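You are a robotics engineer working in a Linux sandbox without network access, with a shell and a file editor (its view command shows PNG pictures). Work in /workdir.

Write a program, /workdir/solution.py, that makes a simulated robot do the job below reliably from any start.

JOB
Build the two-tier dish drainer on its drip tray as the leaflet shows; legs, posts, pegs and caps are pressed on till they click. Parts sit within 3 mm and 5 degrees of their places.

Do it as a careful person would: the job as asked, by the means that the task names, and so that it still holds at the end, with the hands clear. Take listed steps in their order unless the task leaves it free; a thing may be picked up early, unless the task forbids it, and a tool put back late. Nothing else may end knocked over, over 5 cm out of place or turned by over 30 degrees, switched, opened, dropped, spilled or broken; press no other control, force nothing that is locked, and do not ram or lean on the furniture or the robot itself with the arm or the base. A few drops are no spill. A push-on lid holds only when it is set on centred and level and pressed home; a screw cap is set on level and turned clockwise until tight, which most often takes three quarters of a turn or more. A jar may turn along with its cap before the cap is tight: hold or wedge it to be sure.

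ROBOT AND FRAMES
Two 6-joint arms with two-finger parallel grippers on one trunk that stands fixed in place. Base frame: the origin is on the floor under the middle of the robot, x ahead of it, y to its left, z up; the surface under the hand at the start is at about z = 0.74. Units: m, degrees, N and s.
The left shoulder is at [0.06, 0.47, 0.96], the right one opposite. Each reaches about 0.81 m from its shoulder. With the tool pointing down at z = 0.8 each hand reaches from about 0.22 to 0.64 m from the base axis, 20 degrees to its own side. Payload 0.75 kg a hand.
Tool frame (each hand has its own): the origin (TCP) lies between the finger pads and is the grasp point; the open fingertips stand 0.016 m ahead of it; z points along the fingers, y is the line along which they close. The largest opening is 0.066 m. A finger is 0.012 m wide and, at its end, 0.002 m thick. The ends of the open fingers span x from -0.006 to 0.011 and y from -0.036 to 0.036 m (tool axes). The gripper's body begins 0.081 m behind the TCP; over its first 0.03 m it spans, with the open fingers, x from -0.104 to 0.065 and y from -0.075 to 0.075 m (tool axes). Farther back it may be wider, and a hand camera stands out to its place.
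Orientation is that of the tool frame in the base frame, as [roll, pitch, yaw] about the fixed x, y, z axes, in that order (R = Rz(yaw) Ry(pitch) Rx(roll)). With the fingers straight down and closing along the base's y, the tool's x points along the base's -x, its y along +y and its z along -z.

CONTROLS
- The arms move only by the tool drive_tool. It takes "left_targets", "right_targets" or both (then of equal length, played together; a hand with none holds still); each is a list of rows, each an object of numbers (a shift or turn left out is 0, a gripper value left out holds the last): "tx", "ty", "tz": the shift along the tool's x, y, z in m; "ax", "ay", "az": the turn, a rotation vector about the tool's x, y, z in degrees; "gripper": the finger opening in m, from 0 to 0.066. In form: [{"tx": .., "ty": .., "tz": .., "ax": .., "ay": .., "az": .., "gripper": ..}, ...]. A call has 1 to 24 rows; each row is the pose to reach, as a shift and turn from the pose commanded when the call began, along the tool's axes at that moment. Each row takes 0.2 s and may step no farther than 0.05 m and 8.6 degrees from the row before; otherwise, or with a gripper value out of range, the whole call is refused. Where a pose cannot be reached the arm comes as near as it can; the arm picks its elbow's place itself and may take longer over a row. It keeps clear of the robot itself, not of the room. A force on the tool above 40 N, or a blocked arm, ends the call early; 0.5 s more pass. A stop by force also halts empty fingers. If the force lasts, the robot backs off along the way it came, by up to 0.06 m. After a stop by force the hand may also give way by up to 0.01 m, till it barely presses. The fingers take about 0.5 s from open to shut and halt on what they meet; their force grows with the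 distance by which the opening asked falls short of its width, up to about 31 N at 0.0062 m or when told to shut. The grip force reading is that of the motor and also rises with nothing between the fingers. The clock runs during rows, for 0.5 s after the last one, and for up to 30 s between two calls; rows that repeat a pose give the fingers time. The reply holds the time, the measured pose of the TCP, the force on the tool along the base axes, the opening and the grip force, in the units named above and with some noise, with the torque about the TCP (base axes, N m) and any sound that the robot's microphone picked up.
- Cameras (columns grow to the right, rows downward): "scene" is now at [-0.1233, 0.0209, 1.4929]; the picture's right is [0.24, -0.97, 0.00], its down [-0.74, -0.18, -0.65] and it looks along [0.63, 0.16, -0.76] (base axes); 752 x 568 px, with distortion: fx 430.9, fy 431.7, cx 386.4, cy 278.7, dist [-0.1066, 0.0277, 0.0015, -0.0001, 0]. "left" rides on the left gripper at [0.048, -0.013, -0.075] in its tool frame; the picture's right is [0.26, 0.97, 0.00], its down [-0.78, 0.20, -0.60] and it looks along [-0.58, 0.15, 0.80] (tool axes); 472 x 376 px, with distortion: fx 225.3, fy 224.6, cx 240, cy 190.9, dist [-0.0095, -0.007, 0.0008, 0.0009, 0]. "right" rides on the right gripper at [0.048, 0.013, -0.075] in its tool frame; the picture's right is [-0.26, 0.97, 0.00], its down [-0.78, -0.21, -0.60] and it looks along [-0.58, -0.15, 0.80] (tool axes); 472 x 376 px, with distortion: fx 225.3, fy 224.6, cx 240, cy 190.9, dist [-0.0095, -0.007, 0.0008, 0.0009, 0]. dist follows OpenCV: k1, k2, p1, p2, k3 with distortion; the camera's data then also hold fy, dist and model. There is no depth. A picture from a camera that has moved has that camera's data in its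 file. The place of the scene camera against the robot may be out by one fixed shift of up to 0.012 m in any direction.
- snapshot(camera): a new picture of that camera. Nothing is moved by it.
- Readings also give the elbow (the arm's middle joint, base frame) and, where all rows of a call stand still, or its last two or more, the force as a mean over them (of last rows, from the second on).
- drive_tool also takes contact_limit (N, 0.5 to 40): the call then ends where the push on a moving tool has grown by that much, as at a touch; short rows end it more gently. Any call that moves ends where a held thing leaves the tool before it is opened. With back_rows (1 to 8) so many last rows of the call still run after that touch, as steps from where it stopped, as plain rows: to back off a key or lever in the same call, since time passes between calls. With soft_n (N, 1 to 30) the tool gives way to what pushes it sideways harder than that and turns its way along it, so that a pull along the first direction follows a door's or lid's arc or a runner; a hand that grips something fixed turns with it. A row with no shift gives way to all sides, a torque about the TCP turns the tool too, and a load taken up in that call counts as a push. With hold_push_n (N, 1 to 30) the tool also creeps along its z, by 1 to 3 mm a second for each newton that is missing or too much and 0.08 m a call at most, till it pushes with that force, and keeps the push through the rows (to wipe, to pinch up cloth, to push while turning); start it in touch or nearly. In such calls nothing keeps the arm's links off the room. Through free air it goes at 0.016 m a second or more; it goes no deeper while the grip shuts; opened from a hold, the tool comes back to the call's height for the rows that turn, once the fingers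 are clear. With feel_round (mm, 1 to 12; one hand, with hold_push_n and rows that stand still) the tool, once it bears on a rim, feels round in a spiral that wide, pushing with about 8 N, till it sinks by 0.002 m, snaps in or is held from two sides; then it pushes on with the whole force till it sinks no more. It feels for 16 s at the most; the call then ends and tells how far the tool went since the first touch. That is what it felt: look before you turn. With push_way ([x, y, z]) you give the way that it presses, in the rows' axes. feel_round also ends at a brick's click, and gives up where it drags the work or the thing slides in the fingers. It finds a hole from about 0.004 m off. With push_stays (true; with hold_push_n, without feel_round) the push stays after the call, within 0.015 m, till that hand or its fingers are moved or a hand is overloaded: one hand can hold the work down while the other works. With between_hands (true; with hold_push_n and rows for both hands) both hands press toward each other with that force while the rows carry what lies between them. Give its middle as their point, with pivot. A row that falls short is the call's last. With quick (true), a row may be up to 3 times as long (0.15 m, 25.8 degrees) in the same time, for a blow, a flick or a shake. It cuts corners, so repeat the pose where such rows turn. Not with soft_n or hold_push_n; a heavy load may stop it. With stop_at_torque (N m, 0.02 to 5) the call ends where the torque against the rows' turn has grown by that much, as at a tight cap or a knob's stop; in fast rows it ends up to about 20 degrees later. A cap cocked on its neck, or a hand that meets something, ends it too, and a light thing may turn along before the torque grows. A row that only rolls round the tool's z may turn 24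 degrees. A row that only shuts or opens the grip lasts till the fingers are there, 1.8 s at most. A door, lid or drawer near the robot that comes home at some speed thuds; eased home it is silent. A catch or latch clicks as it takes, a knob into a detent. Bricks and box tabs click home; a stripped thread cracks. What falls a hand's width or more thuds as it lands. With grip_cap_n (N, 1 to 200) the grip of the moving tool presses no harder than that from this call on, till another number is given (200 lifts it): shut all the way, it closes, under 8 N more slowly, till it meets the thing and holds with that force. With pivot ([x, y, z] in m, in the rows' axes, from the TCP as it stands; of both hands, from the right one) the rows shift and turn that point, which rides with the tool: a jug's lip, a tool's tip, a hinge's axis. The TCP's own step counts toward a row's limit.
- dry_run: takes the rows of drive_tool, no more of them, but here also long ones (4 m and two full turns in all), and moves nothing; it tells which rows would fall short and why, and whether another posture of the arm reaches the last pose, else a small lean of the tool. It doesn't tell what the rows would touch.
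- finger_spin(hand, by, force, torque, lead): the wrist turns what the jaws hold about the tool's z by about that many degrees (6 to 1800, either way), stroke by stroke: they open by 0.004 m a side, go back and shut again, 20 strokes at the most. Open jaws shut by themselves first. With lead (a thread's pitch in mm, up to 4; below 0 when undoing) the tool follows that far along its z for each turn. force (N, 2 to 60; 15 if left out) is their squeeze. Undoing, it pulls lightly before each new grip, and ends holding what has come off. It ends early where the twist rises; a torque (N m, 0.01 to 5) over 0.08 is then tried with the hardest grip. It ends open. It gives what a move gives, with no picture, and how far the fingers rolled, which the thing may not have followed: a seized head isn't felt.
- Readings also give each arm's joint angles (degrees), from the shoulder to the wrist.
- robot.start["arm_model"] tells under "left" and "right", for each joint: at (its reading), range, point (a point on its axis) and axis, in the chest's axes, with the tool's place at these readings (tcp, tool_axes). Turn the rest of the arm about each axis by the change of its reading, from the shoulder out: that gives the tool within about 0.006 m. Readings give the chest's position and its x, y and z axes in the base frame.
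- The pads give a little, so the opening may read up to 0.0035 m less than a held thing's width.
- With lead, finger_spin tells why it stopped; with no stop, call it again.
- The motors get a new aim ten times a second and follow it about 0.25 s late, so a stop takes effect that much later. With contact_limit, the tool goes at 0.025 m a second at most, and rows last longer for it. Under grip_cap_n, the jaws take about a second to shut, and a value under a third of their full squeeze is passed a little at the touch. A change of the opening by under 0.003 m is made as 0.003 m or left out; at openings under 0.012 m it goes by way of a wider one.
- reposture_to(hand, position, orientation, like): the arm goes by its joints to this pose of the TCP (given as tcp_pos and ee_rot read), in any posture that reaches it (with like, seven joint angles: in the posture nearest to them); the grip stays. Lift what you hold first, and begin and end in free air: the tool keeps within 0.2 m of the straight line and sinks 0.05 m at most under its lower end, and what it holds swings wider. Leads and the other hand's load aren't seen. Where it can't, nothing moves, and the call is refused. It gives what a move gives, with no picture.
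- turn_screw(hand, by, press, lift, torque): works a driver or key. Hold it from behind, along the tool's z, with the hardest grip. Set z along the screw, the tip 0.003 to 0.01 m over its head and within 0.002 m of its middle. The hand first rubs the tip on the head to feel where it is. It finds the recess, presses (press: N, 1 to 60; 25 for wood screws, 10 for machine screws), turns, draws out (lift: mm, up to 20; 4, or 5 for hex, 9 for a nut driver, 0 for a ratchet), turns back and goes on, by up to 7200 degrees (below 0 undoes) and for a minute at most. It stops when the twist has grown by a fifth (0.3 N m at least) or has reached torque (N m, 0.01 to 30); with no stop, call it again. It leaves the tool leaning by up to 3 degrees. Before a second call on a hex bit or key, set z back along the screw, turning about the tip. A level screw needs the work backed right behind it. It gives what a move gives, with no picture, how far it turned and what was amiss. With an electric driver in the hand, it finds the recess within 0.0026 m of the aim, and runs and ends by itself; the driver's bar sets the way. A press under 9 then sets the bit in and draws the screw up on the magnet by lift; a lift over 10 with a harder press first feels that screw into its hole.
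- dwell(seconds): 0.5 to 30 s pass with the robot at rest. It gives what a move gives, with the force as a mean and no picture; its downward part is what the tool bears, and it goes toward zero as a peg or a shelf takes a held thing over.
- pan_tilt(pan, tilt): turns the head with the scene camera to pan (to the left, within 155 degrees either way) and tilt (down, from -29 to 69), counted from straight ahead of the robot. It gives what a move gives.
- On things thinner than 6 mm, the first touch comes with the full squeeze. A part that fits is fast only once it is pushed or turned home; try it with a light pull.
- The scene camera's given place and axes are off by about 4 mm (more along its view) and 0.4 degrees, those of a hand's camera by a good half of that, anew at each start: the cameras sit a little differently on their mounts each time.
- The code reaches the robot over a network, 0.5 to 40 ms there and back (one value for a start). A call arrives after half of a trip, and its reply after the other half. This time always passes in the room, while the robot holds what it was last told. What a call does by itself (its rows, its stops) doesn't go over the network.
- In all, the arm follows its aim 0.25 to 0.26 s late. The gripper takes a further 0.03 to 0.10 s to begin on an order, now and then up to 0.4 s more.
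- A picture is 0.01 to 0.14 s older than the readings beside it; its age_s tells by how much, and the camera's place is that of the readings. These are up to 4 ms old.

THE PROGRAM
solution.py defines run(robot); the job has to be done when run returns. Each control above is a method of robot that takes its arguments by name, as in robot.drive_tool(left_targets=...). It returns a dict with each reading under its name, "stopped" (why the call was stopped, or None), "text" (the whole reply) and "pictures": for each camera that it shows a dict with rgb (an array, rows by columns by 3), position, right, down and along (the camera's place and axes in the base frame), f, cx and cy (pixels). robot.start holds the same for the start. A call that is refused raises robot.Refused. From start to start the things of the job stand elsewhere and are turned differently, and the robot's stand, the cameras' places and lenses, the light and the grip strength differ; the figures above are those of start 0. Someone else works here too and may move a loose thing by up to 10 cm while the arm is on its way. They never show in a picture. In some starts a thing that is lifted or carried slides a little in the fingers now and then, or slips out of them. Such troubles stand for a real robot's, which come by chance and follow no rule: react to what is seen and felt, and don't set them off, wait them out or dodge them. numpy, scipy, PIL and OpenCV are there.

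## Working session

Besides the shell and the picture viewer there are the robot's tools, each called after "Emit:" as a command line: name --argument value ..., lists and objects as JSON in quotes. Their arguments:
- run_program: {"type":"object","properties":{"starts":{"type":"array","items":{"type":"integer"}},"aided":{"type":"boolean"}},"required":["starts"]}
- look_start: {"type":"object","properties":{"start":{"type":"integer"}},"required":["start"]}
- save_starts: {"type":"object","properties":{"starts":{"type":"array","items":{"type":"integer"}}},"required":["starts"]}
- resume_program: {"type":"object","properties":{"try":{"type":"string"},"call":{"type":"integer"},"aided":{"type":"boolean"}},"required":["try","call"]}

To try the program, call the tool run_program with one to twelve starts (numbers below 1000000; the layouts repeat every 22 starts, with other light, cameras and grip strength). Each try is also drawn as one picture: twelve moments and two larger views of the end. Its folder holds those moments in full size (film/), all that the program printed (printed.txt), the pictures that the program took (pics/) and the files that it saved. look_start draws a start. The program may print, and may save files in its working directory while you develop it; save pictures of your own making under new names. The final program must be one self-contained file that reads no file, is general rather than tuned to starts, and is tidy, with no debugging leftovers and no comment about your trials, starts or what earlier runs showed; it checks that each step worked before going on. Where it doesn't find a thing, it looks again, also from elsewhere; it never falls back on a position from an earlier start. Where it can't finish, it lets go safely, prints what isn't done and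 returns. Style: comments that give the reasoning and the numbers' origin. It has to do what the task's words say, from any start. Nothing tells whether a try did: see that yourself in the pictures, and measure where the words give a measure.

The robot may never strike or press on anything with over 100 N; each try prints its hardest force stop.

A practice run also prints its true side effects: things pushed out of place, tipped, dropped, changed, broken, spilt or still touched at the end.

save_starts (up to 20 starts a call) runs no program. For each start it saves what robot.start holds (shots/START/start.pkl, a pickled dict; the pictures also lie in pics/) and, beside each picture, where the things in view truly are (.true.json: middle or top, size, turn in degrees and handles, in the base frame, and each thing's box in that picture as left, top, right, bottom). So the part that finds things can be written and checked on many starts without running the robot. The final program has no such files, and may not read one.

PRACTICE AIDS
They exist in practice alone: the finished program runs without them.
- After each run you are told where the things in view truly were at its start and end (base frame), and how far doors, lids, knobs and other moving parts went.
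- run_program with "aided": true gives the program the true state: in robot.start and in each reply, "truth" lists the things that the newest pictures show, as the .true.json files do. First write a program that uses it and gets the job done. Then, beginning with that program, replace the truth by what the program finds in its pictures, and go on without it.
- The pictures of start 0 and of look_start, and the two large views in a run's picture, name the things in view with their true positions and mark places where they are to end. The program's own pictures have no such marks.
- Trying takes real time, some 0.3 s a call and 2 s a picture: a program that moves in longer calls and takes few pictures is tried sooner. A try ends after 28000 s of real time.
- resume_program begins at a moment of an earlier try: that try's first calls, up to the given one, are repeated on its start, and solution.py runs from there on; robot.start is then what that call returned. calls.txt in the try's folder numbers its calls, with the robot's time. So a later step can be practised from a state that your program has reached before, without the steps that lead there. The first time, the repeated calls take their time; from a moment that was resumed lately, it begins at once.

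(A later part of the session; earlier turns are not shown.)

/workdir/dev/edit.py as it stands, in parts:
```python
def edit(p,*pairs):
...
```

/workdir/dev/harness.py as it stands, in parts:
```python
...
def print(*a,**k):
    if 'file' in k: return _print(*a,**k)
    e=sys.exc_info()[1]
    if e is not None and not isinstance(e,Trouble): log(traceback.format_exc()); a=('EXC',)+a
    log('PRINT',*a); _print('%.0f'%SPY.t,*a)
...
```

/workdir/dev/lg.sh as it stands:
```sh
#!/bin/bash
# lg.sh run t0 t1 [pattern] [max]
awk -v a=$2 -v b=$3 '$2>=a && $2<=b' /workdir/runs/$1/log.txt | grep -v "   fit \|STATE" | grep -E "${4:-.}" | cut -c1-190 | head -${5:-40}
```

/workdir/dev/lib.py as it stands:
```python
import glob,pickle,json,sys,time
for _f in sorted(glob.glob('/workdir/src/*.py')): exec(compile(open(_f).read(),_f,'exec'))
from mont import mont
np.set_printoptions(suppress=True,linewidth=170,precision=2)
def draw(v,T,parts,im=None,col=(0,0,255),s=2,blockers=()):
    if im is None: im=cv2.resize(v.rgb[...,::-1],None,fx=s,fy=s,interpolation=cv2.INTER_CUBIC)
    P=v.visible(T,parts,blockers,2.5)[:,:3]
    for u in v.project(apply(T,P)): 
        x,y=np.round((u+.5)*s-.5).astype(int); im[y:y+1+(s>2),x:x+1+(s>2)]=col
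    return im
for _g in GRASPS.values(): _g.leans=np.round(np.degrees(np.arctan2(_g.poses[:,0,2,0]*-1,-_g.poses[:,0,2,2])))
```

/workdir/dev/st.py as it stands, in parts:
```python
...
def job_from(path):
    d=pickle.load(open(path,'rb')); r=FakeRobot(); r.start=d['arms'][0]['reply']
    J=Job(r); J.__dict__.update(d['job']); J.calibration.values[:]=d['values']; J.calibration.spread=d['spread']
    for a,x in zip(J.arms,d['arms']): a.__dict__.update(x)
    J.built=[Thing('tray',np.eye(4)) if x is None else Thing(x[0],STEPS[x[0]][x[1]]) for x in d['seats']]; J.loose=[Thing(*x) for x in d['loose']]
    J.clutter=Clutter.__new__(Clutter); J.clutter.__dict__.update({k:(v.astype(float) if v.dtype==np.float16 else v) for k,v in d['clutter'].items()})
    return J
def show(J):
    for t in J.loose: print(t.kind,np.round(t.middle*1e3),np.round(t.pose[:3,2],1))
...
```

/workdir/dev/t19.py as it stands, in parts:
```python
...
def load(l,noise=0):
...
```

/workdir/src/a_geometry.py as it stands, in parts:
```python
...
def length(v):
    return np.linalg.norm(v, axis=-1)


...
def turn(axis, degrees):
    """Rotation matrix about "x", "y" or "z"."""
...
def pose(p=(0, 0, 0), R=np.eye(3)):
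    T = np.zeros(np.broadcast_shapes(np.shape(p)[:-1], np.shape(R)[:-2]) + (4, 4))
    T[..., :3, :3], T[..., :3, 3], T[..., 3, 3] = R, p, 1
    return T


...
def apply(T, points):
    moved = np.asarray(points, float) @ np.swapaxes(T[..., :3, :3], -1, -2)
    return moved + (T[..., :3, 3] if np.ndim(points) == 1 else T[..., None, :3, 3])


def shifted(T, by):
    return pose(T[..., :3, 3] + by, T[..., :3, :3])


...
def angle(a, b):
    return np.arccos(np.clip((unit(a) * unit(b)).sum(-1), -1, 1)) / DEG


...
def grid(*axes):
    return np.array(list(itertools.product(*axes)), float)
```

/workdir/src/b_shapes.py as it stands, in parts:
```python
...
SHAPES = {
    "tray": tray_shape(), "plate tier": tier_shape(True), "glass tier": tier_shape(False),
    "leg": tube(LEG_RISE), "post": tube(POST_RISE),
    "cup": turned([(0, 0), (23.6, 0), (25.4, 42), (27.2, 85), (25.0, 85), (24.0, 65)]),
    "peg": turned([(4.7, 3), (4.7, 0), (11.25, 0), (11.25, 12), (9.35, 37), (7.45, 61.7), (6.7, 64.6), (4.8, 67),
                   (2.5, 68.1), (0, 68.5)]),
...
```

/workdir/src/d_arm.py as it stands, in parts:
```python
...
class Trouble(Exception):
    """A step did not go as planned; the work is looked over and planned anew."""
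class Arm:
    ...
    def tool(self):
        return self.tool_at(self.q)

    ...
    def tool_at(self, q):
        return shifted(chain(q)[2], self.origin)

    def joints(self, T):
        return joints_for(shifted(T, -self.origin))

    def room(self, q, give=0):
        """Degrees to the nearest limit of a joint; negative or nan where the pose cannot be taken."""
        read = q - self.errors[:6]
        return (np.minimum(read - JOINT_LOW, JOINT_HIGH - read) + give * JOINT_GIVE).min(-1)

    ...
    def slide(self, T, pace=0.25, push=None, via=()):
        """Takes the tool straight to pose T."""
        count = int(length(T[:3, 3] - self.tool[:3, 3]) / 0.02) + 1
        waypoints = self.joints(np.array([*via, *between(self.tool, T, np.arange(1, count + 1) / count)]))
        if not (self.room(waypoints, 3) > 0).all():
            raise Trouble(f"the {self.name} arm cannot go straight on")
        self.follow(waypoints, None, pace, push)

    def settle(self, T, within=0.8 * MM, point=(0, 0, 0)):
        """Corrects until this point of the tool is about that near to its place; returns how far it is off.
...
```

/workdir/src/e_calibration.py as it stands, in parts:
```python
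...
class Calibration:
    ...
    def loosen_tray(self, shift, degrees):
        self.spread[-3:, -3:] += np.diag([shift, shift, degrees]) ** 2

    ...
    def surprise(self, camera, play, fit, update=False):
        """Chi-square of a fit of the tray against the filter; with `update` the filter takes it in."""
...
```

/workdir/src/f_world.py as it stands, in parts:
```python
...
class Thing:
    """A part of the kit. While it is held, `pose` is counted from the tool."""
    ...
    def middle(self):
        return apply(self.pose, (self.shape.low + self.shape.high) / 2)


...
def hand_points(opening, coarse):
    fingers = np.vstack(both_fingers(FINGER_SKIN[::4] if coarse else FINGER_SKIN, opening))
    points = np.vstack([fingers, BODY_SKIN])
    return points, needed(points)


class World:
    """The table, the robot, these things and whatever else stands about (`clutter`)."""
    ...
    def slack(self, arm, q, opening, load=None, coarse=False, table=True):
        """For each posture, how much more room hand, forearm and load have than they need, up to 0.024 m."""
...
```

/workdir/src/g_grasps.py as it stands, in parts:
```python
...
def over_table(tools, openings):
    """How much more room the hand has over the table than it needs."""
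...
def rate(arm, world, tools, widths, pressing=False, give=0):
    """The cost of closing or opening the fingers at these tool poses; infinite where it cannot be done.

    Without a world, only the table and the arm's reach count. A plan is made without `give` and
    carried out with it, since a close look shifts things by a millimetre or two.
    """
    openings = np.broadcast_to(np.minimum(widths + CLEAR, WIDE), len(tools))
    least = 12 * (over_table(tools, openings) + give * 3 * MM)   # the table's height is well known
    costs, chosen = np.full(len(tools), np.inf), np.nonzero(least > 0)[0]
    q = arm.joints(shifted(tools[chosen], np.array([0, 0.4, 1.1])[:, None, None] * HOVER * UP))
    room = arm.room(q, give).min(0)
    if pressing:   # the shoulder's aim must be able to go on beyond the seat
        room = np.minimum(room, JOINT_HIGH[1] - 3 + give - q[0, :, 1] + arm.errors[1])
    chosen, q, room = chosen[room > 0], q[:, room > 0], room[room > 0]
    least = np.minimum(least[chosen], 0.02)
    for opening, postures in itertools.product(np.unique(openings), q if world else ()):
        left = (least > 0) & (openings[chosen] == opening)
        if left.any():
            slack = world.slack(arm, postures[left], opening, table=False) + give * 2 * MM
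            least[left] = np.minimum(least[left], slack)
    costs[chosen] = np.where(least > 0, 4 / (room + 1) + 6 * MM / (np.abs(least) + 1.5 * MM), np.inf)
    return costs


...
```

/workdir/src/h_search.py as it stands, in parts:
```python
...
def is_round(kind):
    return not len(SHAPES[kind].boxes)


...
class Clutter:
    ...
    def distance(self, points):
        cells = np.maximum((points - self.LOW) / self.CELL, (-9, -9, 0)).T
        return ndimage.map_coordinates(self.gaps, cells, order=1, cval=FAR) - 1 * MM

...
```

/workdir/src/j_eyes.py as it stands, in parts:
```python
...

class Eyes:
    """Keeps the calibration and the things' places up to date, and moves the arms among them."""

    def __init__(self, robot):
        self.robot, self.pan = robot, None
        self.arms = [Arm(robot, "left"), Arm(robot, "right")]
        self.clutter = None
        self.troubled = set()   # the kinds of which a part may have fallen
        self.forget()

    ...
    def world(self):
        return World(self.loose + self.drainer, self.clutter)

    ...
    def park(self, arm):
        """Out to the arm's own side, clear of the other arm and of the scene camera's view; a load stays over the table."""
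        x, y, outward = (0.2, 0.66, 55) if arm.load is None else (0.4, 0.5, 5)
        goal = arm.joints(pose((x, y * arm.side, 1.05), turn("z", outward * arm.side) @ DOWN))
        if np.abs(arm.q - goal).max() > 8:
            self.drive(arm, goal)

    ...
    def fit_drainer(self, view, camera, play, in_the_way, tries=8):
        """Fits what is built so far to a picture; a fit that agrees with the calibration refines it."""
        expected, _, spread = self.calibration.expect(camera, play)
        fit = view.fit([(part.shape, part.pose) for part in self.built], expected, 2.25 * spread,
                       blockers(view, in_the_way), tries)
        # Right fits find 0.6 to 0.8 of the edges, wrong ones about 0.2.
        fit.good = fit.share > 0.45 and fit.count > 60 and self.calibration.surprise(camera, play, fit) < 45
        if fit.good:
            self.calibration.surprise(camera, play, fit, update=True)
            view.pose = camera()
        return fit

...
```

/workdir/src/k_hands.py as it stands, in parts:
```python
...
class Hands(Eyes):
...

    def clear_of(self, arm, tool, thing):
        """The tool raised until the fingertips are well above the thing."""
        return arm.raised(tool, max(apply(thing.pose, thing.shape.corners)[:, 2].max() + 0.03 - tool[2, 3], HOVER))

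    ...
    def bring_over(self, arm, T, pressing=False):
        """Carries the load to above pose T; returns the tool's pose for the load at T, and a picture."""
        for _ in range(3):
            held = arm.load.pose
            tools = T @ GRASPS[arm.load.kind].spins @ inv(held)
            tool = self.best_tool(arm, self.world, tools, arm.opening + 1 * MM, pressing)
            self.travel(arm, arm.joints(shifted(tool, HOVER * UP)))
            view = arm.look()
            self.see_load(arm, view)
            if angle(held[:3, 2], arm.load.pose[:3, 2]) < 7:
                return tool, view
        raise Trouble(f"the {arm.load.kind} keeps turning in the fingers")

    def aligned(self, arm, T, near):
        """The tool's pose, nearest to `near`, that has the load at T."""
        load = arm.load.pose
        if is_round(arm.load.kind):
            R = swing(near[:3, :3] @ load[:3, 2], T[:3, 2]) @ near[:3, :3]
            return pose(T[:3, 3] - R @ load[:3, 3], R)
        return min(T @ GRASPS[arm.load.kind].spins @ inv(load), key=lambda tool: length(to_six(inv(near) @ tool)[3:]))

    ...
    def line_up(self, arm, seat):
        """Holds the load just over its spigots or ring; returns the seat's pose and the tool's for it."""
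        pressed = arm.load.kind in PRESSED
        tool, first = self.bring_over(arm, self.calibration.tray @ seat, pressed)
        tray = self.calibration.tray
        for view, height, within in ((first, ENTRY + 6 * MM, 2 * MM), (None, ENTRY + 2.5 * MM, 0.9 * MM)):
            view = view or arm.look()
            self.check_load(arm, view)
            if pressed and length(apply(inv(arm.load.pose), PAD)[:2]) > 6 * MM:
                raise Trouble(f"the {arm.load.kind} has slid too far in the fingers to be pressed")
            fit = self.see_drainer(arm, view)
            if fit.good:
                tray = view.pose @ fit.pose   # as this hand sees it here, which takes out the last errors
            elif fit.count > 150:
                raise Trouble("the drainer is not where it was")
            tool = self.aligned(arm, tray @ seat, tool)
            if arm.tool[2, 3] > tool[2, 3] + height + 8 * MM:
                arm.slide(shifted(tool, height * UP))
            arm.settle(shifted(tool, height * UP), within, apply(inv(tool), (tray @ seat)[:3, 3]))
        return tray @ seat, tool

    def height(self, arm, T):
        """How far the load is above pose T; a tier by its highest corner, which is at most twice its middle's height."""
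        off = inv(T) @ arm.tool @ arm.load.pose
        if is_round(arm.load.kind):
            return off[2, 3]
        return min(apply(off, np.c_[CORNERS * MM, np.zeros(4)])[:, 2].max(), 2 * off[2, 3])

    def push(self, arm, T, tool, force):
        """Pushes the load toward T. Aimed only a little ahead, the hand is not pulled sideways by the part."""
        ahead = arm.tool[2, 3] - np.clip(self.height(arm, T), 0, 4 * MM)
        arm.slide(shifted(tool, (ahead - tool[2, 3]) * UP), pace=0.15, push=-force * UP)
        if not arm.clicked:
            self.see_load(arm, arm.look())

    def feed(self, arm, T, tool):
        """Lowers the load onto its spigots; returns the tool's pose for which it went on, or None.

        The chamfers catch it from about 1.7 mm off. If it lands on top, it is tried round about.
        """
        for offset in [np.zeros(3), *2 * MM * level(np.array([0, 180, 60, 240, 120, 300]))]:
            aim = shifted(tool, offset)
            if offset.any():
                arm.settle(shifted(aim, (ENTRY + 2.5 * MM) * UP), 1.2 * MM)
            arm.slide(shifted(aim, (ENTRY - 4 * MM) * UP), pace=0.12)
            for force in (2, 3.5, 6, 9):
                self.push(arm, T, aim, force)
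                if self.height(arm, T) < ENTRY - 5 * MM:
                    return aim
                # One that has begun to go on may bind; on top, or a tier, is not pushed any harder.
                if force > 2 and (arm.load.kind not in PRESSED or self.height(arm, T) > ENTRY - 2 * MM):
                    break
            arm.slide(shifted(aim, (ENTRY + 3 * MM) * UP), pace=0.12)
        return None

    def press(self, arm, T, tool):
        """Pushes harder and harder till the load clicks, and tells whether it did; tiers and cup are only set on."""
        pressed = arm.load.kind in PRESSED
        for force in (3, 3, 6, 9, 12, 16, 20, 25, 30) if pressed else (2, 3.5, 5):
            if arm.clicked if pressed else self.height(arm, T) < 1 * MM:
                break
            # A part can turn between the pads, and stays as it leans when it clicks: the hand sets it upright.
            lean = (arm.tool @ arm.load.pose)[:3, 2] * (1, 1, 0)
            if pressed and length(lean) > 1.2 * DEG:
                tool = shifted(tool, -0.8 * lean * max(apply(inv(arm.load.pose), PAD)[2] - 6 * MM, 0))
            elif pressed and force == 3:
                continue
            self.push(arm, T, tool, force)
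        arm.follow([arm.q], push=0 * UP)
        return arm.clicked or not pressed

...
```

```bash
cd /workdir; dev/lg.sh 026_start209 230 370 "." 70; ls runs/026_start209/state* ; cat src/f_world.py
```

```text
109  235.0  closed 19.7 off [-0.5  0.7  0.5 -0.1  0.1  0.1] q [ 74.7  49.6  84.  -60.9  51.1 116.6]
111  236.9  load open 19.7 F 30 truth- [ 0.7  1.8 -0.5] tilt 90
114  245.6  load open 19.7 F 30 truth- [4.3 2.5 0.1] tilt 1
114  245.6  load open 19.7 F 30 truth- [4.2 2.5 0. ] tilt 1
116  247.3  load open 19.7 F 30 truth- [3.8 2.5 0.7] tilt 1
117  249.2    start q [18.3 47.2 83.4 43.3 76.2 46. ] at [ 0.3  0.9 14.3] axis [-0.   0.2] F [-2.4 -2.1  0.5] open 19.7
120  251.6    push 2 at [0.2 0.7 6.3] axis [ 0.1 -0. ] F [-0.9  0.6  0.5] open 19.7
122  253.1    push 6 at [ 0.6 -0.2  0.7] axis [ 0.2 -0.5] F [1.2 0.7 7.3] open 19.7
124  254.6    push 9 at [0.5 0.6 0. ] axis [-0.1 -1.5] F [ 1.2 -0.2 14.3] open 19.7
125  255.9    [drive_tool] None | heard: snap
125  255.9    push 12 at [ 0.2  1.1 -0.8] axis [-0.1 -1.5] F [ 4.  -1.  17.9] open 19.7
126  257.0  pressed True
129  260.1  SEAT leg [-0.  -0.6 -0.3  0.5  0.3 -0. ] truth- [ 3.5  1.6 -0. ] tilt 0
130  260.1 ===== MOVE leg [312.5 138.7 750.3] axis [-1.  -0.3  0. ] left lean -52 at [0, 0, 19] to seat [-145.  -65.   10.]
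133  270.5  loose [312.1 138.9 749.6] hd -163 lead 0.26 truth- [2.9 1.1 0.4] tilt 90
136  275.2  closed 19.7 off [-0.5 -1.2  0.4  0.2 -0.1 -0.1] q [ -69.2   35.8  110.8   57.6   47.2 -131.9]
138  277.0  load open 19.7 F 30 truth- [1.5 1.  0.9] tilt 90
142  292.1  load open 19.7 F 30 truth- [3.6 1.4 0.6] tilt 3
142  292.1  load open 19.7 F 30 truth- [3.7 1.4 0.6] tilt 3
144  294.0  load open 19.7 F 30 truth- [2.7 1.2 0.3] tilt 0
146  298.2    start q [-67.   50.2  84.   76.5  51.7  56.7] at [-1.   0.1 14.5] axis [-0.2  0.1] F [-0.4  2.8  0.8] open 19.7
149  300.6    push 2 at [-1.2 -1.   3.2] axis [0.5 0.9] F [0.2 0.2 1.3] open 19.7
151  302.3    push 6 at [-0.5 -0.6  1.9] axis [-0.  1.] F [-2.7  6.7 20.5] open 19.7
153  303.8    push 9 at [-1.4 -1.5  1.5] axis [0.7 2.5] F [-1.1  5.8 21. ] open 19.7
155  305.1    push 12 at [-1.4 -1.1  1.4] axis [0.8 2.1] F [-2.4  7.9 27.6] open 19.7
157  306.6    push 16 at [-1.3 -1.   1.5] axis [0.7 2.1] F [-3.7  7.2 35.7] open 19.7
158  307.9    [drive_tool] stopped in row 3 (left hand): the force on the tool passed its limit at 43 N (the readings are from after the stop); the commanded pose is now the measured one | s
158  307.9 PRINT Looking the work over: the left arm stopped: stopped in row 3 (left hand): the force on the tool passed its limit at 43 N (the readings are from after the stop); the command
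159  308.6    [reposture_to] None | stops so far: 1, the hardest at 43 N
160  310.4    [drive_tool] None | stops so far: 1, the hardest at 43 N
160  310.4 PRINT Looking the work over: there is no way for the left arm
161  313.9    [drive_tool] None | stops so far: 1, the hardest at 43 N
161  313.9 PRINT Looking the work over: there is no way for the left arm
162  317.3    [drive_tool] None | stops so far: 1, the hardest at 43 N
162  317.3 PRINT Looking the work over: there is no way for the left arm
163  320.7    [drive_tool] None | stops so far: 1, the hardest at 43 N
163  320.7 PRINT Looking the work over: there is no way for the left arm
164  324.1    [drive_tool] None | stops so far: 1, the hardest at 43 N
164  324.1 PRINT Looking the work over: there is no way for the left arm
165  327.5    [drive_tool] None | stops so far: 1, the hardest at 43 N
165  327.5 PRINT Looking the work over: there is no way for the left arm
166  330.7    [drive_tool] None | stops so far: 1, the hardest at 43 N
166  330.7 PRINT Looking the work over: there is no way for the left arm
166  330.7 PRINT Looking the work over: there is no way for the left arm
166  330.7 PRINT Looking the work over: there is no way for the left arm
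166  330.7 PRINT Looking the work over: there is no way for the left arm
166  330.7 PRINT Looking the work over: there is no way for the left arm
166  330.7 PRINT Looking the work over: there is no way for the left arm
166  330.7 PRINT Looking the work over: there is no way for the left arm
166  330.7 PRINT Looking the work over: there is no way for the left arm
166  330.7 PRINT Looking the work over: there is no way for the left arm
166  330.7 PRINT Looking the work over: there is no way for the left arm
166  330.7 PRINT Looking the work over: there is no way for the left arm
166  330.7 PRINT Looking the work over: there is no way for the left arm
166  330.7 PRINT Looking the work over: there is no way for the left arm
166  330.7 PRINT Looking the work over: there is no way for the left arm
166  330.7 PRINT Looking the work over: there is no way for the left arm
166  330.7 PRINT Looking the work over: there is no way for the left arm
166  330.7 PRINT Looking the work over: there is no way for the left arm
166  330.7 PRINT Looking the work over: there is no way for the left arm
166  330.7 PRINT Looking the work over: there is no way for the left arm
166  330.7 PRINT Looking the work over: there is no way for the left arm
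166  330.7 PRINT Looking the work over: there is no way for the left arm
166  330.7 PRINT Looking the work over: there is no way for the left arm
166  330.7 PRINT Looking the work over: there is no way for the left arm
166  330.7 ===== PUT AWAY leg
167  330.7  load open 19.7 F 30 truth- [2.9 1.4 6.3] tilt 1
168  366.1    [drive_tool] stopped in row 16 (left hand): the held thing left the tool; the commanded pose is now the measured one | heard: thud / stops so far: 1, the hardest at 43 N / stop
168  366.1 PRINT Looking the work over: the leg slipped out of the left hand
169  366.9    [reposture_to] None | stops so far: 1, the hardest at 43 N
runs/026_start209/state129.pkl
runs/026_start209/state46.pkl
runs/026_start209/state82.pkl
runs/026_start209/state99.pkl
# ---------------------------------------------------------------- what is in the way

FAR = 0.05   # distances beyond this are not worked out
EDGE = 0.24  # the table's front edge
# The robot's own platform and the arms' bases, with the 0.01 m more by which it keeps clear of itself.
ROBOT = Shape(boxes=[((-300, -620, 700), (178, 620, 841))],
              rounds=[(60, y, [(0, 833), (90, 833), (90, 990), (0, 990)]) for y in (470, -470)])
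SKINS = {kind: skin([shape.corners], max(0.012, 0.1 * shape.high[0])) for kind, shape in SHAPES.items()}


class Thing:
    """A part of the kit. While it is held, `pose` is counted from the tool."""

    def __init__(self, kind, T, lead=0.0):
        self.kind, self.shape, self.pose = kind, SHAPES[kind], T
        self.lead = lead   # the evidence so far that it lies this way round, and not end for end

    @property
    def middle(self):
        return apply(self.pose, (self.shape.low + self.shape.high) / 2)


def needed(points):
    """The gap that points of the hand need: the tips are placed best, the body least well."""
    return np.interp(points[:, 2], (-0.1, 0.0), (8 * MM, 1.5 * MM))


def hand_points(opening, coarse):
    fingers = np.vstack(both_fingers(FINGER_SKIN[::4] if coarse else FINGER_SKIN, opening))
    points = np.vstack([fingers, BODY_SKIN])
    return points, needed(points)


class World:
    """The table, the robot, these things and whatever else stands about (`clutter`)."""

    def __init__(self, things, clutter=None):
        self.things, self.clutter = list(things), clutter

    def without(self, thing):
        return World([t for t in self.things if t is not thing], self.clutter)

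    def plus(self, things):
        return World(self.things + list(things), self.clutter)

    def distance(self, points, far=FAR):
        """How far these points are from everything but the table, up to `far`."""
        gap = np.minimum(np.full(len(points), far), far if self.clutter is None else self.clutter.distance(points))
        x, y, z = points.T.copy()
        for shape, T in [(ROBOT, np.eye(4))] + [(t.shape, t.pose) for t in self.things]:
            corners = apply(T, grid(*zip(shape.low, shape.high)))
            low, high = corners.min(0) - far, corners.max(0) + far
            near = np.flatnonzero((x > low[0]) & (x < high[0]) & (y > low[1]) & (y < high[1]) & (z > low[2]) & (z < high[2]))
            if not len(near):
                continue
            local = apply(inv(T), points[near])
            # Only points nearer to the shape's box than to anything so far can matter.
            matter = np.maximum(shape.low - local, local - shape.high).max(1) < gap[near]
            near, local = near[matter], local[matter]
            for i in range(0, len(near), 4000):
                gap[near[i:i + 4000]] = np.minimum(gap[near[i:i + 4000]], shape.distance(local[i:i + 4000]))
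        return gap

    def slack(self, arm, q, opening, load=None, coarse=False, table=True):
        """For each posture, how much more room hand, forearm and load have than they need, up to 0.024 m."""
        elbow, wrist, tool = chain(q)
        points, need = hand_points(opening, coarse)
        if load is not None:
            points = np.vstack([points, apply(load.pose, SKINS[load.kind])])
            need = np.r_[need, np.zeros(len(points) - len(need))]
        # The forearm counts as the line along its underside, with 0.025 m to either side.
        forearm = np.linspace(elbow, wrist, 12, axis=1)[:, 4:] + arm.origin - 0.02 * UP
        points = np.concatenate([apply(shifted(tool, arm.origin), points), forearm], 1)
        need = np.r_[need, np.full(8, 0.025)]
        gap = np.hstack([self.distance(some.reshape(-1, 3), far).reshape(len(q), -1)
                         for some, far in ((points[:, :-8], 0.032), (points[:, -8:], FAR))]) - need
        return (np.minimum(gap, points[..., 2] - TABLE - need) if table else gap).min(1)


def cheapest(costs, check, rounds=300):
    """Cheapest way from node 0 to node 1; costs are guesses until `check(i, j)` gives the true ones."""
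    costs, checked = costs.copy(), set()
    for _ in range(rounds):
        total, before = dijkstra(np.where(np.isfinite(costs), costs + 1e-9, 0), indices=0, return_predecessors=True)
        if not np.isfinite(total[1]):
            break
        way = [1]
        while way[0] != 0:
            way.insert(0, before[way[0]])
        for step in zip(way, way[1:]):
            if step not in checked:
                checked.add(step)
                guess, costs[step] = costs[step], check(*step)
                if costs[step] > guess + 1e-9:
                    break
        else:
            return way
    return None


def route(arm, world, start, goal, opening, spare, strays):
    """Waypoints in joint space to the goal, with room to spare; less near ends that have less.

    The waypoints tried lie above the ends and between them, with so many random `strays` round those.
    """
    ends = np.array([start, goal])
    tools = arm.tool_at(ends)
    middle = ends.mean(0)
    nodes = [ends] + [arm.joints(shifted(tools, rise * UP)) for rise in (0.04, 0.09, 0.16)]
    for back in (8, 18, 32):   # raising the shoulder lifts the hand; bending the elbow draws it in
        nodes += [np.vstack([ends, middle]) + (0, -back, fold, 0, 0, 0) for fold in (0, 0.8 * back)]
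    nodes = np.vstack(nodes + [[(q[0], -10, 100, 0, 70, q[5]) for q in (*ends, middle)]])
    random = np.random.default_rng(arm.looks)
    scatter = random.normal(size=(strays, 6)) * random.uniform(2, 14, (strays, 1)) * (1, 0.7, 1, 2, 1.3, 2.5)
    nodes = np.vstack([nodes, random.choice(np.vstack([nodes] + [ends] * 5), strays) + scatter])
    nodes = nodes[(np.arange(len(nodes)) < 2) | (arm.room(nodes) > 0)]
    slack = world.slack(arm, nodes, opening, arm.load, coarse=True)
    levers = np.array([0.6, 0.6, 0.5, 0.33, 0.33, 0.33]) * DEG

    def wanted(q):
        away = np.abs((q[:, None] - ends) * levers).max(2)
        return np.minimum(spare, (slack[:2] - 2 * MM + 0.2 * away).min(1))

    def check(i, j):
        q = np.linspace(nodes[i], nodes[j], int(apart[i, j] / 0.015) + 3)[1:-1]
        if not (world.slack(arm, q, opening, arm.load, coarse=True) >= wanted(q)).all():
            return np.inf
        # A load is kept over the table, away from its edge.
        overhang = np.clip((EDGE + 0.08 - arm.tool_at(q)[:, 0, 3]) / 0.02, 0, 10).mean()
        return apart[i, j] * (1 + overhang * (arm.load is not None))

    nodes = np.vstack([ends, nodes[2:][slack[2:] >= wanted(nodes[2:])]])
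    apart = length((nodes[:, None] - nodes) * levers) + 0.03
    # Among many waypoints only neighbours are joined.
    near = apart <= np.sort(apart, 1)[:, min(len(nodes) - 1, 15 if strays else 99), None]
    way = cheapest(np.where(near | near.T, apart, np.inf), check)
    return None if way is None else nodes[way[1:]]
```

```bash
cd /workdir/dev; cat st.py; cat > t51.py <<'E'
from st import *
J=job_from('../runs/026_start209/state129.pkl'); a=J.arms[0]
M=pickle.load(open('../runs/026_start209/moves.pkl','rb'))
for m in M:
    if 296<m[6]<320: print(m[0],'%.0f'%m[6],m[7]+a.errors[:6],m[9],np.round(a.tool_at(m[7]+a.errors[:6])[:3,3]*1e3,1), None if m[8] is None else m[8]-m[7])
for t in J.loose+J.drainer: print(t.kind,np.round(t.middle*1e3))
m=[m for m in M if 305<m[6]<306][0]; q=m[7]+a.errors[:6]; T=a.tool_at(q); print(T)
pts,need=hand_points(.0197,False); P=apply(T,pts)
for t in J.loose+J.drainer:
    d=t.shape.distance(apply(inv(t.pose),P)); i=d.argmin()
    if d[i]<.03: print(t.kind,np.round(t.middle*1e3),'%.1f'%(d[i]*1e3),pts[i]*1e3)
d=ROBOT.distance(P); print('robot',d.min(),pts[d.argmin()]*1e3); print('table',P[:,2].min()-TABLE,pts[P[:,2].argmin()]*1e3,'clutter',J.clutter.distance(P).min())
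E
python t51.py
```

```text
from lib import *
class FakeRobot:
    Refused=RuntimeError
def job_from(path):
    d=pickle.load(open(path,'rb')); r=FakeRobot(); r.start=d['arms'][0]['reply']
    J=Job(r); J.__dict__.update(d['job']); J.calibration.values[:]=d['values']; J.calibration.spread=d['spread']
    for a,x in zip(J.arms,d['arms']): a.__dict__.update(x)
    J.built=[Thing('tray',np.eye(4)) if x is None else Thing(x[0],STEPS[x[0]][x[1]]) for x in d['seats']]; J.loose=[Thing(*x) for x in d['loose']]
    J.clutter=Clutter.__new__(Clutter); J.clutter.__dict__.update({k:(v.astype(float) if v.dtype==np.float16 else v) for k,v in d['clutter'].items()})
    return J
def show(J):
    for t in J.loose: print(t.kind,np.round(t.middle*1e3),np.round(t.pose[:3,2],1))
def pic_view(path):
    d=json.load(open(path[:-4]+'.json')); d['rgb']=cv2.imread(path)[...,::-1]; return View(d)
left 296 [-67.09  50.18  83.96  76.55  51.75  56.54] [-0.4  2.8  0.8] [409.2  21.7 784. ] [-0.29 -0.37 -1.33 -0.03  0.35  0.71]
left 298 [-67.1   51.09  83.49  76.87  51.71  56.43] [-0.9  2.4  1.4] [409.5  21.3 778.1] [-0.27 -0.39 -1.19  0.46  0.23 -0.51]
left 299 [-67.15  51.69  83.48  77.17  51.52  55.79] [0.2 0.2 1.3] [408.5  21.6 772.7] [-0.09 -0.37 -0.67  0.06  0.22 -0.03]
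left 301 [-67.09  51.92  83.33  77.34  51.36  55.7 ] [-2.7  6.7 20.5] [409.1  21.2 771.2] [-0.15  0.95 -0.24 -0.22  0.08 -0.46]
left 302 [-67.07  52.02  83.06  76.75  51.55  56.31] [-1.1  5.8 21. ] [409.1  21.6 770.8] [-0.17  1.36  0.32  0.14 -0.27 -1.08]
left 304 [-67.06  52.02  83.05  76.75  51.54  56.31] [-2.4  7.9 27.6] [409.2  21.6 770.8] [-0.21  1.82  0.59 -0.08 -0.4  -1.15]
left 305 [-67.06  52.04  83.08  76.92  51.52  56.2 ] [-3.7  7.2 35.7] [409.4  21.6 770.8] [-0.25  2.42  0.9  -0.54 -0.56 -1.09]
left 307 [-67.08  52.01  83.08  76.74  51.54  56.3 ] [-0.8  1.7  3.9] [409.   21.6 770.8] None
left 309 [-67.11  47.32  84.38  74.31  52.43  60.35] [ 0.4 -2.7 -1.8] [409.   21.4 805.8] [-0.04 -2.05 -0.12  0.02  0.15  0.4 ]
left 310 [-67.09  43.13  84.7   71.57  53.85  65.02] [ 0.5 -1.5 -2. ] [409.7  21.8 840.5] [-0.08 -2.17  0.06  0.12 -0.11  0.22]
left 314 [-67.1   39.4   84.07  68.8   55.33  69.97] [ 0.   1.7 -1.4] [410.3  20.4 875.2] [-0.04 -2.27 -0.71  0.06  0.1   0.23]
left 317 [-67.13  35.68  83.04  65.58  57.27  75.31] [-0.6 -1.2 -2.3] [409.6  21.  910.9] [-0.04 -1.88 -1.02  0.47 -0.    0.05]
plate tier [429. 186. 761.]
glass tier [ 382. -530.  762.]
cup [ 692. -477.  782.]
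post [575. 229. 801.]
post [579. 287. 801.]
post [566. 113. 801.]
post [570. 171. 801.]
peg [ 560. -431.  749.]
peg [ 658. -303.  749.]
peg [ 555. -352.  750.]
cap [ 356. -354.  750.]
cap [ 286. -321.  750.]
cap [354. -94. 750.]
cap [ 357. -146.  750.]
leg [313. 139. 750.]
leg [644.  56. 750.]
tray [ 488. -123.  751.]
leg [ 554. -197.  771.]
leg [ 425. -199.  771.]
[[ 0.57  0.01  0.82  0.41]
 [ 0.01 -1.    0.01  0.02]
 [ 0.82  0.   -0.57  0.77]
 [ 0.    0.    0.    1.  ]]
plate tier [429. 186. 761.] 10.2 [-22.   -36.85 -45.  ]
tray [ 488. -123.  751.] 4.0 [ 0.    9.85 16.8 ]
robot 0.038064506996561824 [ -35.  -32. -225.]
table 0.0009364084082112978 [-102.  -21.  -96.] clutter 0.048987792968749985
```

View /workdir/runs/026_start209/film.png

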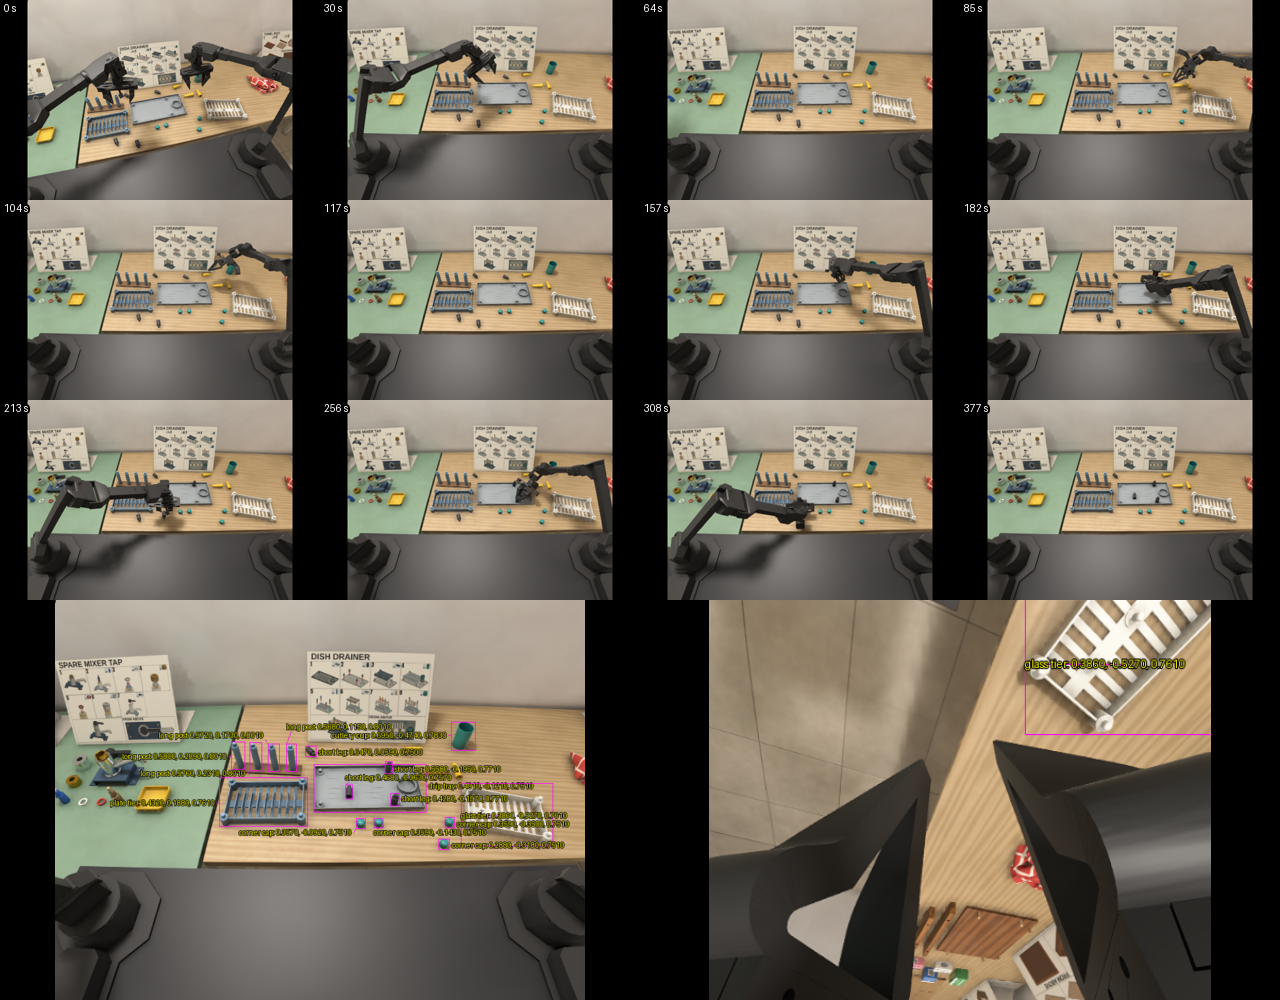

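```bash
cd /workdir/dev; cat > t52.py <<'E'
from st import *
J=job_from('../runs/026_start209/state129.pkl'); a=J.arms[0]
M=pickle.load(open('../runs/026_start209/moves.pkl','rb'))
m=M[-1]; a.reading=m[7]; a.opening=.0197
J.loose=[t for t in J.loose if not(t.kind=='leg' and t.middle[0]<.4)]
g=GRASPS['leg']; k=[i for i in range(len(g.leans)) if g.leans[i]==-52][0]; a.load=Thing('leg',inv(g.poses[k,0]))
goal=a.joints(pose((.4,.5,1.05),turn('z',5)@DOWN)); print(goal,a.room(goal))
print(J.world.slack(a,np.array([a.q,goal]),.0197,a.load,coarse=True))
print(World([],J.clutter).slack(a,np.array([a.q,goal]),.0197,a.load,coarse=True))
H=(J.clutter.gaps<=0).sum(2); cv2.imwrite('/tmp/a.png',cv2.resize(np.uint8(H[::-1,::-1]*5),None,fx=4,fy=4,interpolation=0))
E
python t52.py
```

```text
[ 5.54 -2.61 94.88  0.   87.74  0.54] 19.81831811846635
[0.02 0.  ]
[0.02 0.  ]
```

```bash
cd /workdir/dev; cat ../src/e_calibration.py; python - <<'E'
from edit import edit
edit('src/j_eyes.py',
(('''        x, y, outward = (0.2, 0.66, 55)''','''        if np.abs(arm.q - goal).max() > 8:'''),
'''        spots, outward = grid((0.4, 0.34), (0.5, 0.4, 0.3), (1.05, 1.14)), 5
        if arm.load is None:
            spots, outward = grid([0.2], [0.66], [1.05]), 55
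        q = arm.joints(pose(spots * (1, arm.side, 1), turn("z", outward * arm.side) @ DOWN))
        goal = q[np.argmax(np.minimum(self.world.slack(arm, q, arm.opening, arm.load, coarse=True), 0.022))]
'''),
(('''        # Right fits find 0.6 to 0.8 of the edges, wrong ones about 0.2.''','''        if fit.good:
            self.calibration.surprise'''),
'''        # Right fits find 0.6 to 0.8 of the edges, wrong ones about 0.2.
        if fit.share > 0.58 and fit.count > 150 and self.calibration.surprise(camera, play, fit) > SURPRISE:
            self.calibration.loosen_tray(3 * MM, 1.5)   # it has been pushed a little
        fit.good = fit.share > 0.45 and fit.count > 60 and self.calibration.surprise(camera, play, fit) < SURPRISE
'''),
('''class Eyes:
''','''SURPRISE = 45   # chi-square in six dimensions beyond which a fit does not agree with the calibration


class Eyes:
'''))
edit('src/k_hands.py',
('''            if angle(held[:3, 2], arm.load.pose[:3, 2]) < 7:
                return tool, view
''','''            if angle(held[:3, 2], arm.load.pose[:3, 2]) < 7 and self.has_room(arm, self.aligned(arm, T, tool), pressing):
                return tool, view
'''),
('''    def clear_of(self''','''    def has_room(self, arm, tool, pressing):
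        """Whether the hand still fits at this pose. Each degree that a load swivels moves its body by 2 mm."""
        return np.isfinite(rate(arm, self.world, tool[None], arm.opening + 1 * MM, pressing, give=1.7)[0])

    def clear_of(self'''),
('''            tool = self.aligned(arm, tray @ seat, tool)
''','''            tool = self.aligned(arm, tray @ seat, tool)
            if over_table(tool[None], arm.opening)[0] < -6.5 * MM:   # the hand would bear on it, not on the part
                raise Trouble(f"the {arm.load.kind} has turned too far in the fingers")
'''),
(('''                # One that has begun to go on may bind;''','''            arm.slide(shifted(aim, (ENTRY + 3 * MM)'''),
'''                # A long sleeve that has begun to go on may bind. What stands on top would only tip over.
                binds = arm.load.kind in ("leg", "post", "peg") and self.height(arm, T) < ENTRY - 3 * MM
                if length(self.lean(arm)) > 4 * DEG or force > 2 and not binds:
                    break
'''),
('''            if offset.any():
                arm.settle(''','''            if length(self.lean(arm)) > 5 * DEG:
                break
            if offset.any():
                arm.settle('''),
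('''    def push(self, arm, T, tool, force):''','''    def lean(self, arm):
        """Where the top of a round load leans to (radians)."""
        return (arm.tool @ arm.load.pose)[:3, 2] * (1, 1, 0) * is_round(arm.load.kind)

    def push(self, arm, T, tool, force):'''),
('''            # A part can turn between the pads, and stays as it leans when it clicks: the hand sets it upright.
            lean = (arm.tool @ arm.load.pose)[:3, 2] * (1, 1, 0)
''','''            lean = self.lean(arm)
            if length(lean) > 8 * DEG or arm.force[2] > 30:   # it is not on its spigot, or something else takes the push
                break
            # A part can turn between the pads, and stays as it leans when it clicks: the hand sets it upright.
'''))
edit('src/g_grasps.py',
('''    least = 12 * (over_table(tools, openings) + give * 3 * MM)   # the table's height is well known
''','''    # The table's height is well known; but a part that swivels under a push brings the hand down.
    least = (3 if pressing else 12) * (over_table(tools, openings) + give * 3 * MM)
'''))
E
cat t46.py; cat t19.py | head -70
```

```text
# ---------------------------------------------------------------- calibration

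VIEWS = 7   # so many pictures of the tray bring an arm's errors down to about 1 mm and 0.2 degrees


class Calibration:
    """A Kalman filter on all that the readings get wrong, fed with pictures of the tray.

    The tray is large, rigid and within reach of both arms, so it serves as the target that ties
    both hand cameras and the scene camera together. The deviations are those the robot's
    description gives; most of the hands' 2 to 6 degrees are constant offsets of the joints.
    """

    def __init__(self, arms):
        arm = np.r_[2, 1, 1, 3, 2, 2, [2.5 * MM] * 3, [0.3 * DEG] * 3, 6 * MM, 5 * MM, 3 * MM]
        head = np.r_[4 * MM, 4 * MM, 6 * MM, [0.4 * DEG] * 3, [6 * MM] * 3]
        self.sizes = np.r_[arm, arm, head, 0.03, 0.03, 5]
        self.values, self.spread = np.zeros(len(self.sizes)), np.diag(self.sizes ** 2)
        arms[0].errors, arms[1].errors, self.head, self.place = np.split(self.values, [15, 30, 39])
        arms[0].views = arms[1].views = 0

    @property
    def tray(self):
        return pose((*self.place[:2], TABLE), turn("z", self.place[2]))

    def loosen_tray(self, shift, degrees):
        self.spread[-3:, -3:] += np.diag([shift, shift, degrees]) ** 2

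    def scene_camera(self, given):
        return shifted(given @ from_six(self.head[:6]), self.head[6:])

    def slope(self, function):
        """A pose that depends on the unknowns, and how it moves (in its own axes) with each of them."""
        T, moved = function(), []
        for i, size in enumerate(self.sizes):
            self.values[i] += 1e-3 * size
            moved.append(function())
            self.values[i] -= 1e-3 * size
        return T, to_six(inv(T) @ np.array(moved)).T / (1e-3 * self.sizes)

    def expect(self, camera, play):
        """The tray as `camera()` should see it, its slope, and the covariance of the whole guess."""
        T, slope = self.slope(lambda: inv(camera()) @ self.tray)
        return T, slope, slope @ self.spread @ slope.T + play

    def play(self, tool):
        """What constant offsets leave unexplained, about the tool and in the tray's axes."""
        return spread_of(0.7 * MM, 0.17, inv(self.tray) @ tool)

    def surprise(self, camera, play, fit, update=False):
        """Chi-square of a fit of the tray against the filter; with `update` the filter takes it in."""
        before = self.values.copy()
        weight = fit.known @ np.linalg.inv(np.eye(6) + play @ fit.known)
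        for _ in range(3):
            T, slope = self.slope(lambda: inv(camera()) @ self.tray)
            miss = to_six(inv(T) @ fit.pose) + slope @ (self.values - before)
            trust = weight @ np.linalg.inv(np.eye(6) + slope @ self.spread @ slope.T @ weight)
            gain = self.spread @ slope.T @ trust
            self.values[:] = before + gain @ miss
        if update:
            self.spread = self.spread - gain @ slope @ self.spread
            self.spread = (self.spread + self.spread.T) / 2
        else:
            self.values[:] = before
        return miss @ trust @ miss
from st import *
np.seterr(all='ignore')
J=job_from(sorted(glob.glob('../runs/026_start210/state*'),key=lambda s:int(s.split('state')[1][:-4]))[0])
for t in J.loose:
    if t.kind=='peg':
        a=J.arms[1]; print(np.round(t.middle*1e3),t.pose[:3,2],'far',length((t.middle-a.origin)[:2]),'radial',heading(t.middle-a.origin),'hd',heading(t.pose[:3,2]))
        for n,w in dict(all=J.world,empty=World([]),drainer=World(J.drainer),clutter=World([],J.clutter),loose=World(J.loose)).items():
            x=Transfer(J.arms,w,t); print(' ',n,x.first.min(),x.twist() is not None)
print(J.arms[1].errors)
from lib import *
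np.seterr(all='ignore')
def fake_follow(self,w,opening=None,pace=1.,push=None):
    self.reading=np.array(w[-1])-self.errors[:6]; self.slow=getattr(self,'slow',0)+(pace<0.3 and len(w)>0 and opening is not None)
    if opening is not None: self.opening=opening
Arm.follow=fake_follow
class Sim(Job):
    out=''
    def survey(s):
        for a in s.arms: s.park(a)
        for t in s.all:
            if t not in s.loose and not any(a.load is not None and a.load.was is t for a in s.arms): s.loose.append(t)
    def scene(s,p): return None
    def take_stock(s,x): pass
    def search_closely(s,n): pass
    def recover(s):
        for a in s.arms:
            if a.tool[2,3]<TABLE+.27: a.slide(a.raised(a.tool,HOVER))
        s.survey()
        for a in s.arms:
            if a.load is not None: s.put_away(a)
    def see_loose(s,a,t): pass
    def see_load(s,a,v): return True
    def close_on(s,arm,thing,grasp,width):
        tool=s.best_tool(arm,s.world.without(thing),thing.pose@grasp,width); s.worst=rate(arm,s.world.without(thing),tool[None],width)[0]
        s.travel(arm,arm.joints(s.clear_of(arm,tool,thing)),min(width+CLEAR,WIDE)); s.loose.remove(thing); arm.slide(tool); arm.opening=width-.001; return tool
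    def take(s,arm,thing,k):
        g=GRASPS[thing.kind]; tool=s.close_on(arm,thing,g.poses[k],g.widths[k]); arm.load=Thing(thing.kind,inv(tool)@thing.pose); arm.load.was=thing; arm.source=thing.pose; arm.slide(arm.raised(arm.tool,HOVER))
        s.out+=' %s:%s%.0f'%(thing.kind[:3],arm.name[0],g.leans[k])+('' if is_round(thing.kind) else str(g.points[k][:2].astype(int).tolist()))+('!%.0f'%s.worst if s.worst>3 else '')
    def put_down(s,arm,T):
        tool=s.bring_over(arm,T)[0]; arm.slide(tool); t=arm.load.was; t.pose=T; s.loose.append(t); s.let_go(arm,t,arm.opening+.001); s.out+='>(%.0f,%.0f)'%tuple(t.middle[:2]*100)
    def fit_on(s,arm,seat):
        T=s.calibration.tray@seat; tool=s.bring_over(arm,T,arm.load.kind in PRESSED)[0]; w=rate(arm,s.world,tool[None],arm.opening+.001,arm.load.kind in PRESSED)[0]; s.out+='^%.0f'%w if w>3 else ''
        arm.slide(tool); s.all.remove(arm.load.was); k=arm.load.kind; s.built.append(Thing(k,seat)); s.let_go(arm,Thing(k,T),arm.opening+.001)
    def twist(s,thing,arm,tools,width):
        s.close_on(arm,thing,tools[:1],width); a=(thing.pose@tools[1])[:3,1]; h=heading(a)+90; R=turn('z',wrap(h-heading(thing.pose[:3,2]),180)); thing.pose=pose(thing.middle,R)@inv(pose(thing.middle))@thing.pose; s.let_go(arm,thing,.03); s.out+=' TWIST '+thing.kind
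Arm.reset_aim=lambda s:None; Arm.grip=lambda s,o:setattr(s,'opening',o); Arm.look=lambda s:None
import lib; lib.Search=lambda v:None
def load(l,noise=0):
    d=pickle.load(open(f'../shots/{l}/start.pkl','rb'))
    class R: start=d; Refused=KeyError
    J=Sim(R); th,gaps,bare=pickle.load(open(f'/tmp/w{l}.pkl','rb')); C=Clutter.__new__(Clutter); C.gaps,C.bare=gaps,bare; J.clutter=C
    J.calibration.place[:]=(*th[0][1][:2,3],heading(th[0][1][:3,0])); J.all=[Thing(k,T) for k,T in th[1:]]; J.built=[Thing('tray',np.eye(4))]
    r=np.random.default_rng(noise+100*l)
    if noise:
        for a in J.arms: a.errors[:6]=r.normal(size=6)*(1.5,.7,.7,2.5,1.5,1.5); a.errors[12:]=r.normal(size=3)*(.005,.004,.002)
    return J
if __name__=='__main__':
  for l in map(int,sys.argv[2:]):
    t0=time.time(); J=load(l,int(sys.argv[1])); lib.print=lambda x:setattr(J,'out',J.out+' [%s]'%(x[23:] if isinstance(sys.exc_info()[1],Trouble) else __import__('traceback').format_exc())); J.work()
    print(l,'%.0fs'%(time.time()-t0),J.undone() or 'ok',J.out,flush=True)
```

```bash
cd /workdir/dev; python t46.py; grep -n "peg\|\"leg\"\|\"cap\"\|\"cup\"\|\"post\"" ../src/b_shapes.py; python -c "
from st import *
J=job_from(sorted(glob.glob('../runs/026_start210/state*'),key=lambda s:int(s.split('state')[1][:-4]))[0]); show(J); print(J.calibration.place, SHAPES['tray'].high)
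d=pickle.load(open('../runs/026_start210/fit000.pkl','rb')); cv2.imwrite('/tmp/a.png',cv2.resize(d['pic']['rgb'][120:380,200:720,::-1],None,fx=2.5,fy=2.5,interpolation=cv2.INTER_CUBIC))"
```

```text
[ 704. -141.  750.] [-0.17  0.98 -0.08] far 0.7222320901867061 radial 27.05440140201358 hd 99.84986885505536
  all inf False
  empty inf False
  drainer inf False
  clutter inf False
  loose inf False
[ 421. -313.  750.] [-0.07 -0.99 -0.08] far 0.3924349658966498 radial 23.457579247917014 hd -94.09002476279059
  all 2.845329179283647 True
  empty 1.605295806590759 True
  drainer 1.605295806590759 True
  clutter 1.605295806590759 True
  loose 2.825022297546712 True
[ 454. -364.  749.] [ 0.41 -0.91 -0.08] far 0.4069814466473964 radial 15.071350344912398 hd -65.82936424328986
  all 2.0804734036265216 True
  empty 1.6246082176931838 True
  drainer 1.6246082176931838 True
  clutter 1.6246082176931838 True
  loose 2.0804734036265216 True
[ 0.07 -0.03  0.03 -0.1  -0.56  0.01  0.    0.    0.   -0.    0.    0.    0.    0.   -0.  ]
194:    "leg": tube(LEG_RISE), "post": tube(POST_RISE),
195:    "cup": turned([(0, 0), (23.6, 0), (25.4, 42), (27.2, 85), (25.0, 85), (24.0, 65)]),
196:    "peg": turned([(4.7, 3), (4.7, 0), (11.25, 0), (11.25, 12), (9.35, 37), (7.45, 61.7), (6.7, 64.6), (4.8, 67),
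198:    "cap": turned([(6.1, 3), (6.1, 0), (12.05, 0), (12.05, 13), (11.3, 17), (7.8, 19.6), (4, 20.7), (0, 21)]),
plate tier [504. 194. 761.] [-0.  0.  1.]
glass tier [ 504. -583.  761.] [0. 0. 1.]
cup [ 651. -355.  782.] [ 0. -0.  1.]
post [674. 290. 801.] [-0.  0.  1.]
post [654. 117. 801.] [-0.  0.  1.]
post [665. 232. 802.] [-0.  0.  1.]
post [660. 174. 801.] [-0.  0.  1.]
peg [ 704. -141.  750.] [-0.2  1.  -0.1]
peg [ 421. -313.  750.] [-0.1 -1.  -0.1]
cap [ 349. -405.  750.] [-0.  0.  1.]
cap [ 319. -138.  750.] [-0.  0.  1.]
cap [400.  16. 750.] [-0.  0.  1.]
cap [ 349. -282.  750.] [-0.  0.  1.]
leg [341.  38. 750.] [ 1.  -0.3 -0. ]
leg [385. 160. 750.] [0.9 0.5 0. ]
leg [411. -81. 750.] [ 0.6  0.8 -0. ]
leg [ 381. -191.  750.] [ 0.2  1.  -0. ]
peg [ 454. -364.  749.] [ 0.4 -0.9 -0.1]
[  0.54  -0.13 -89.9 ] [0.17 0.09 0.02]
```

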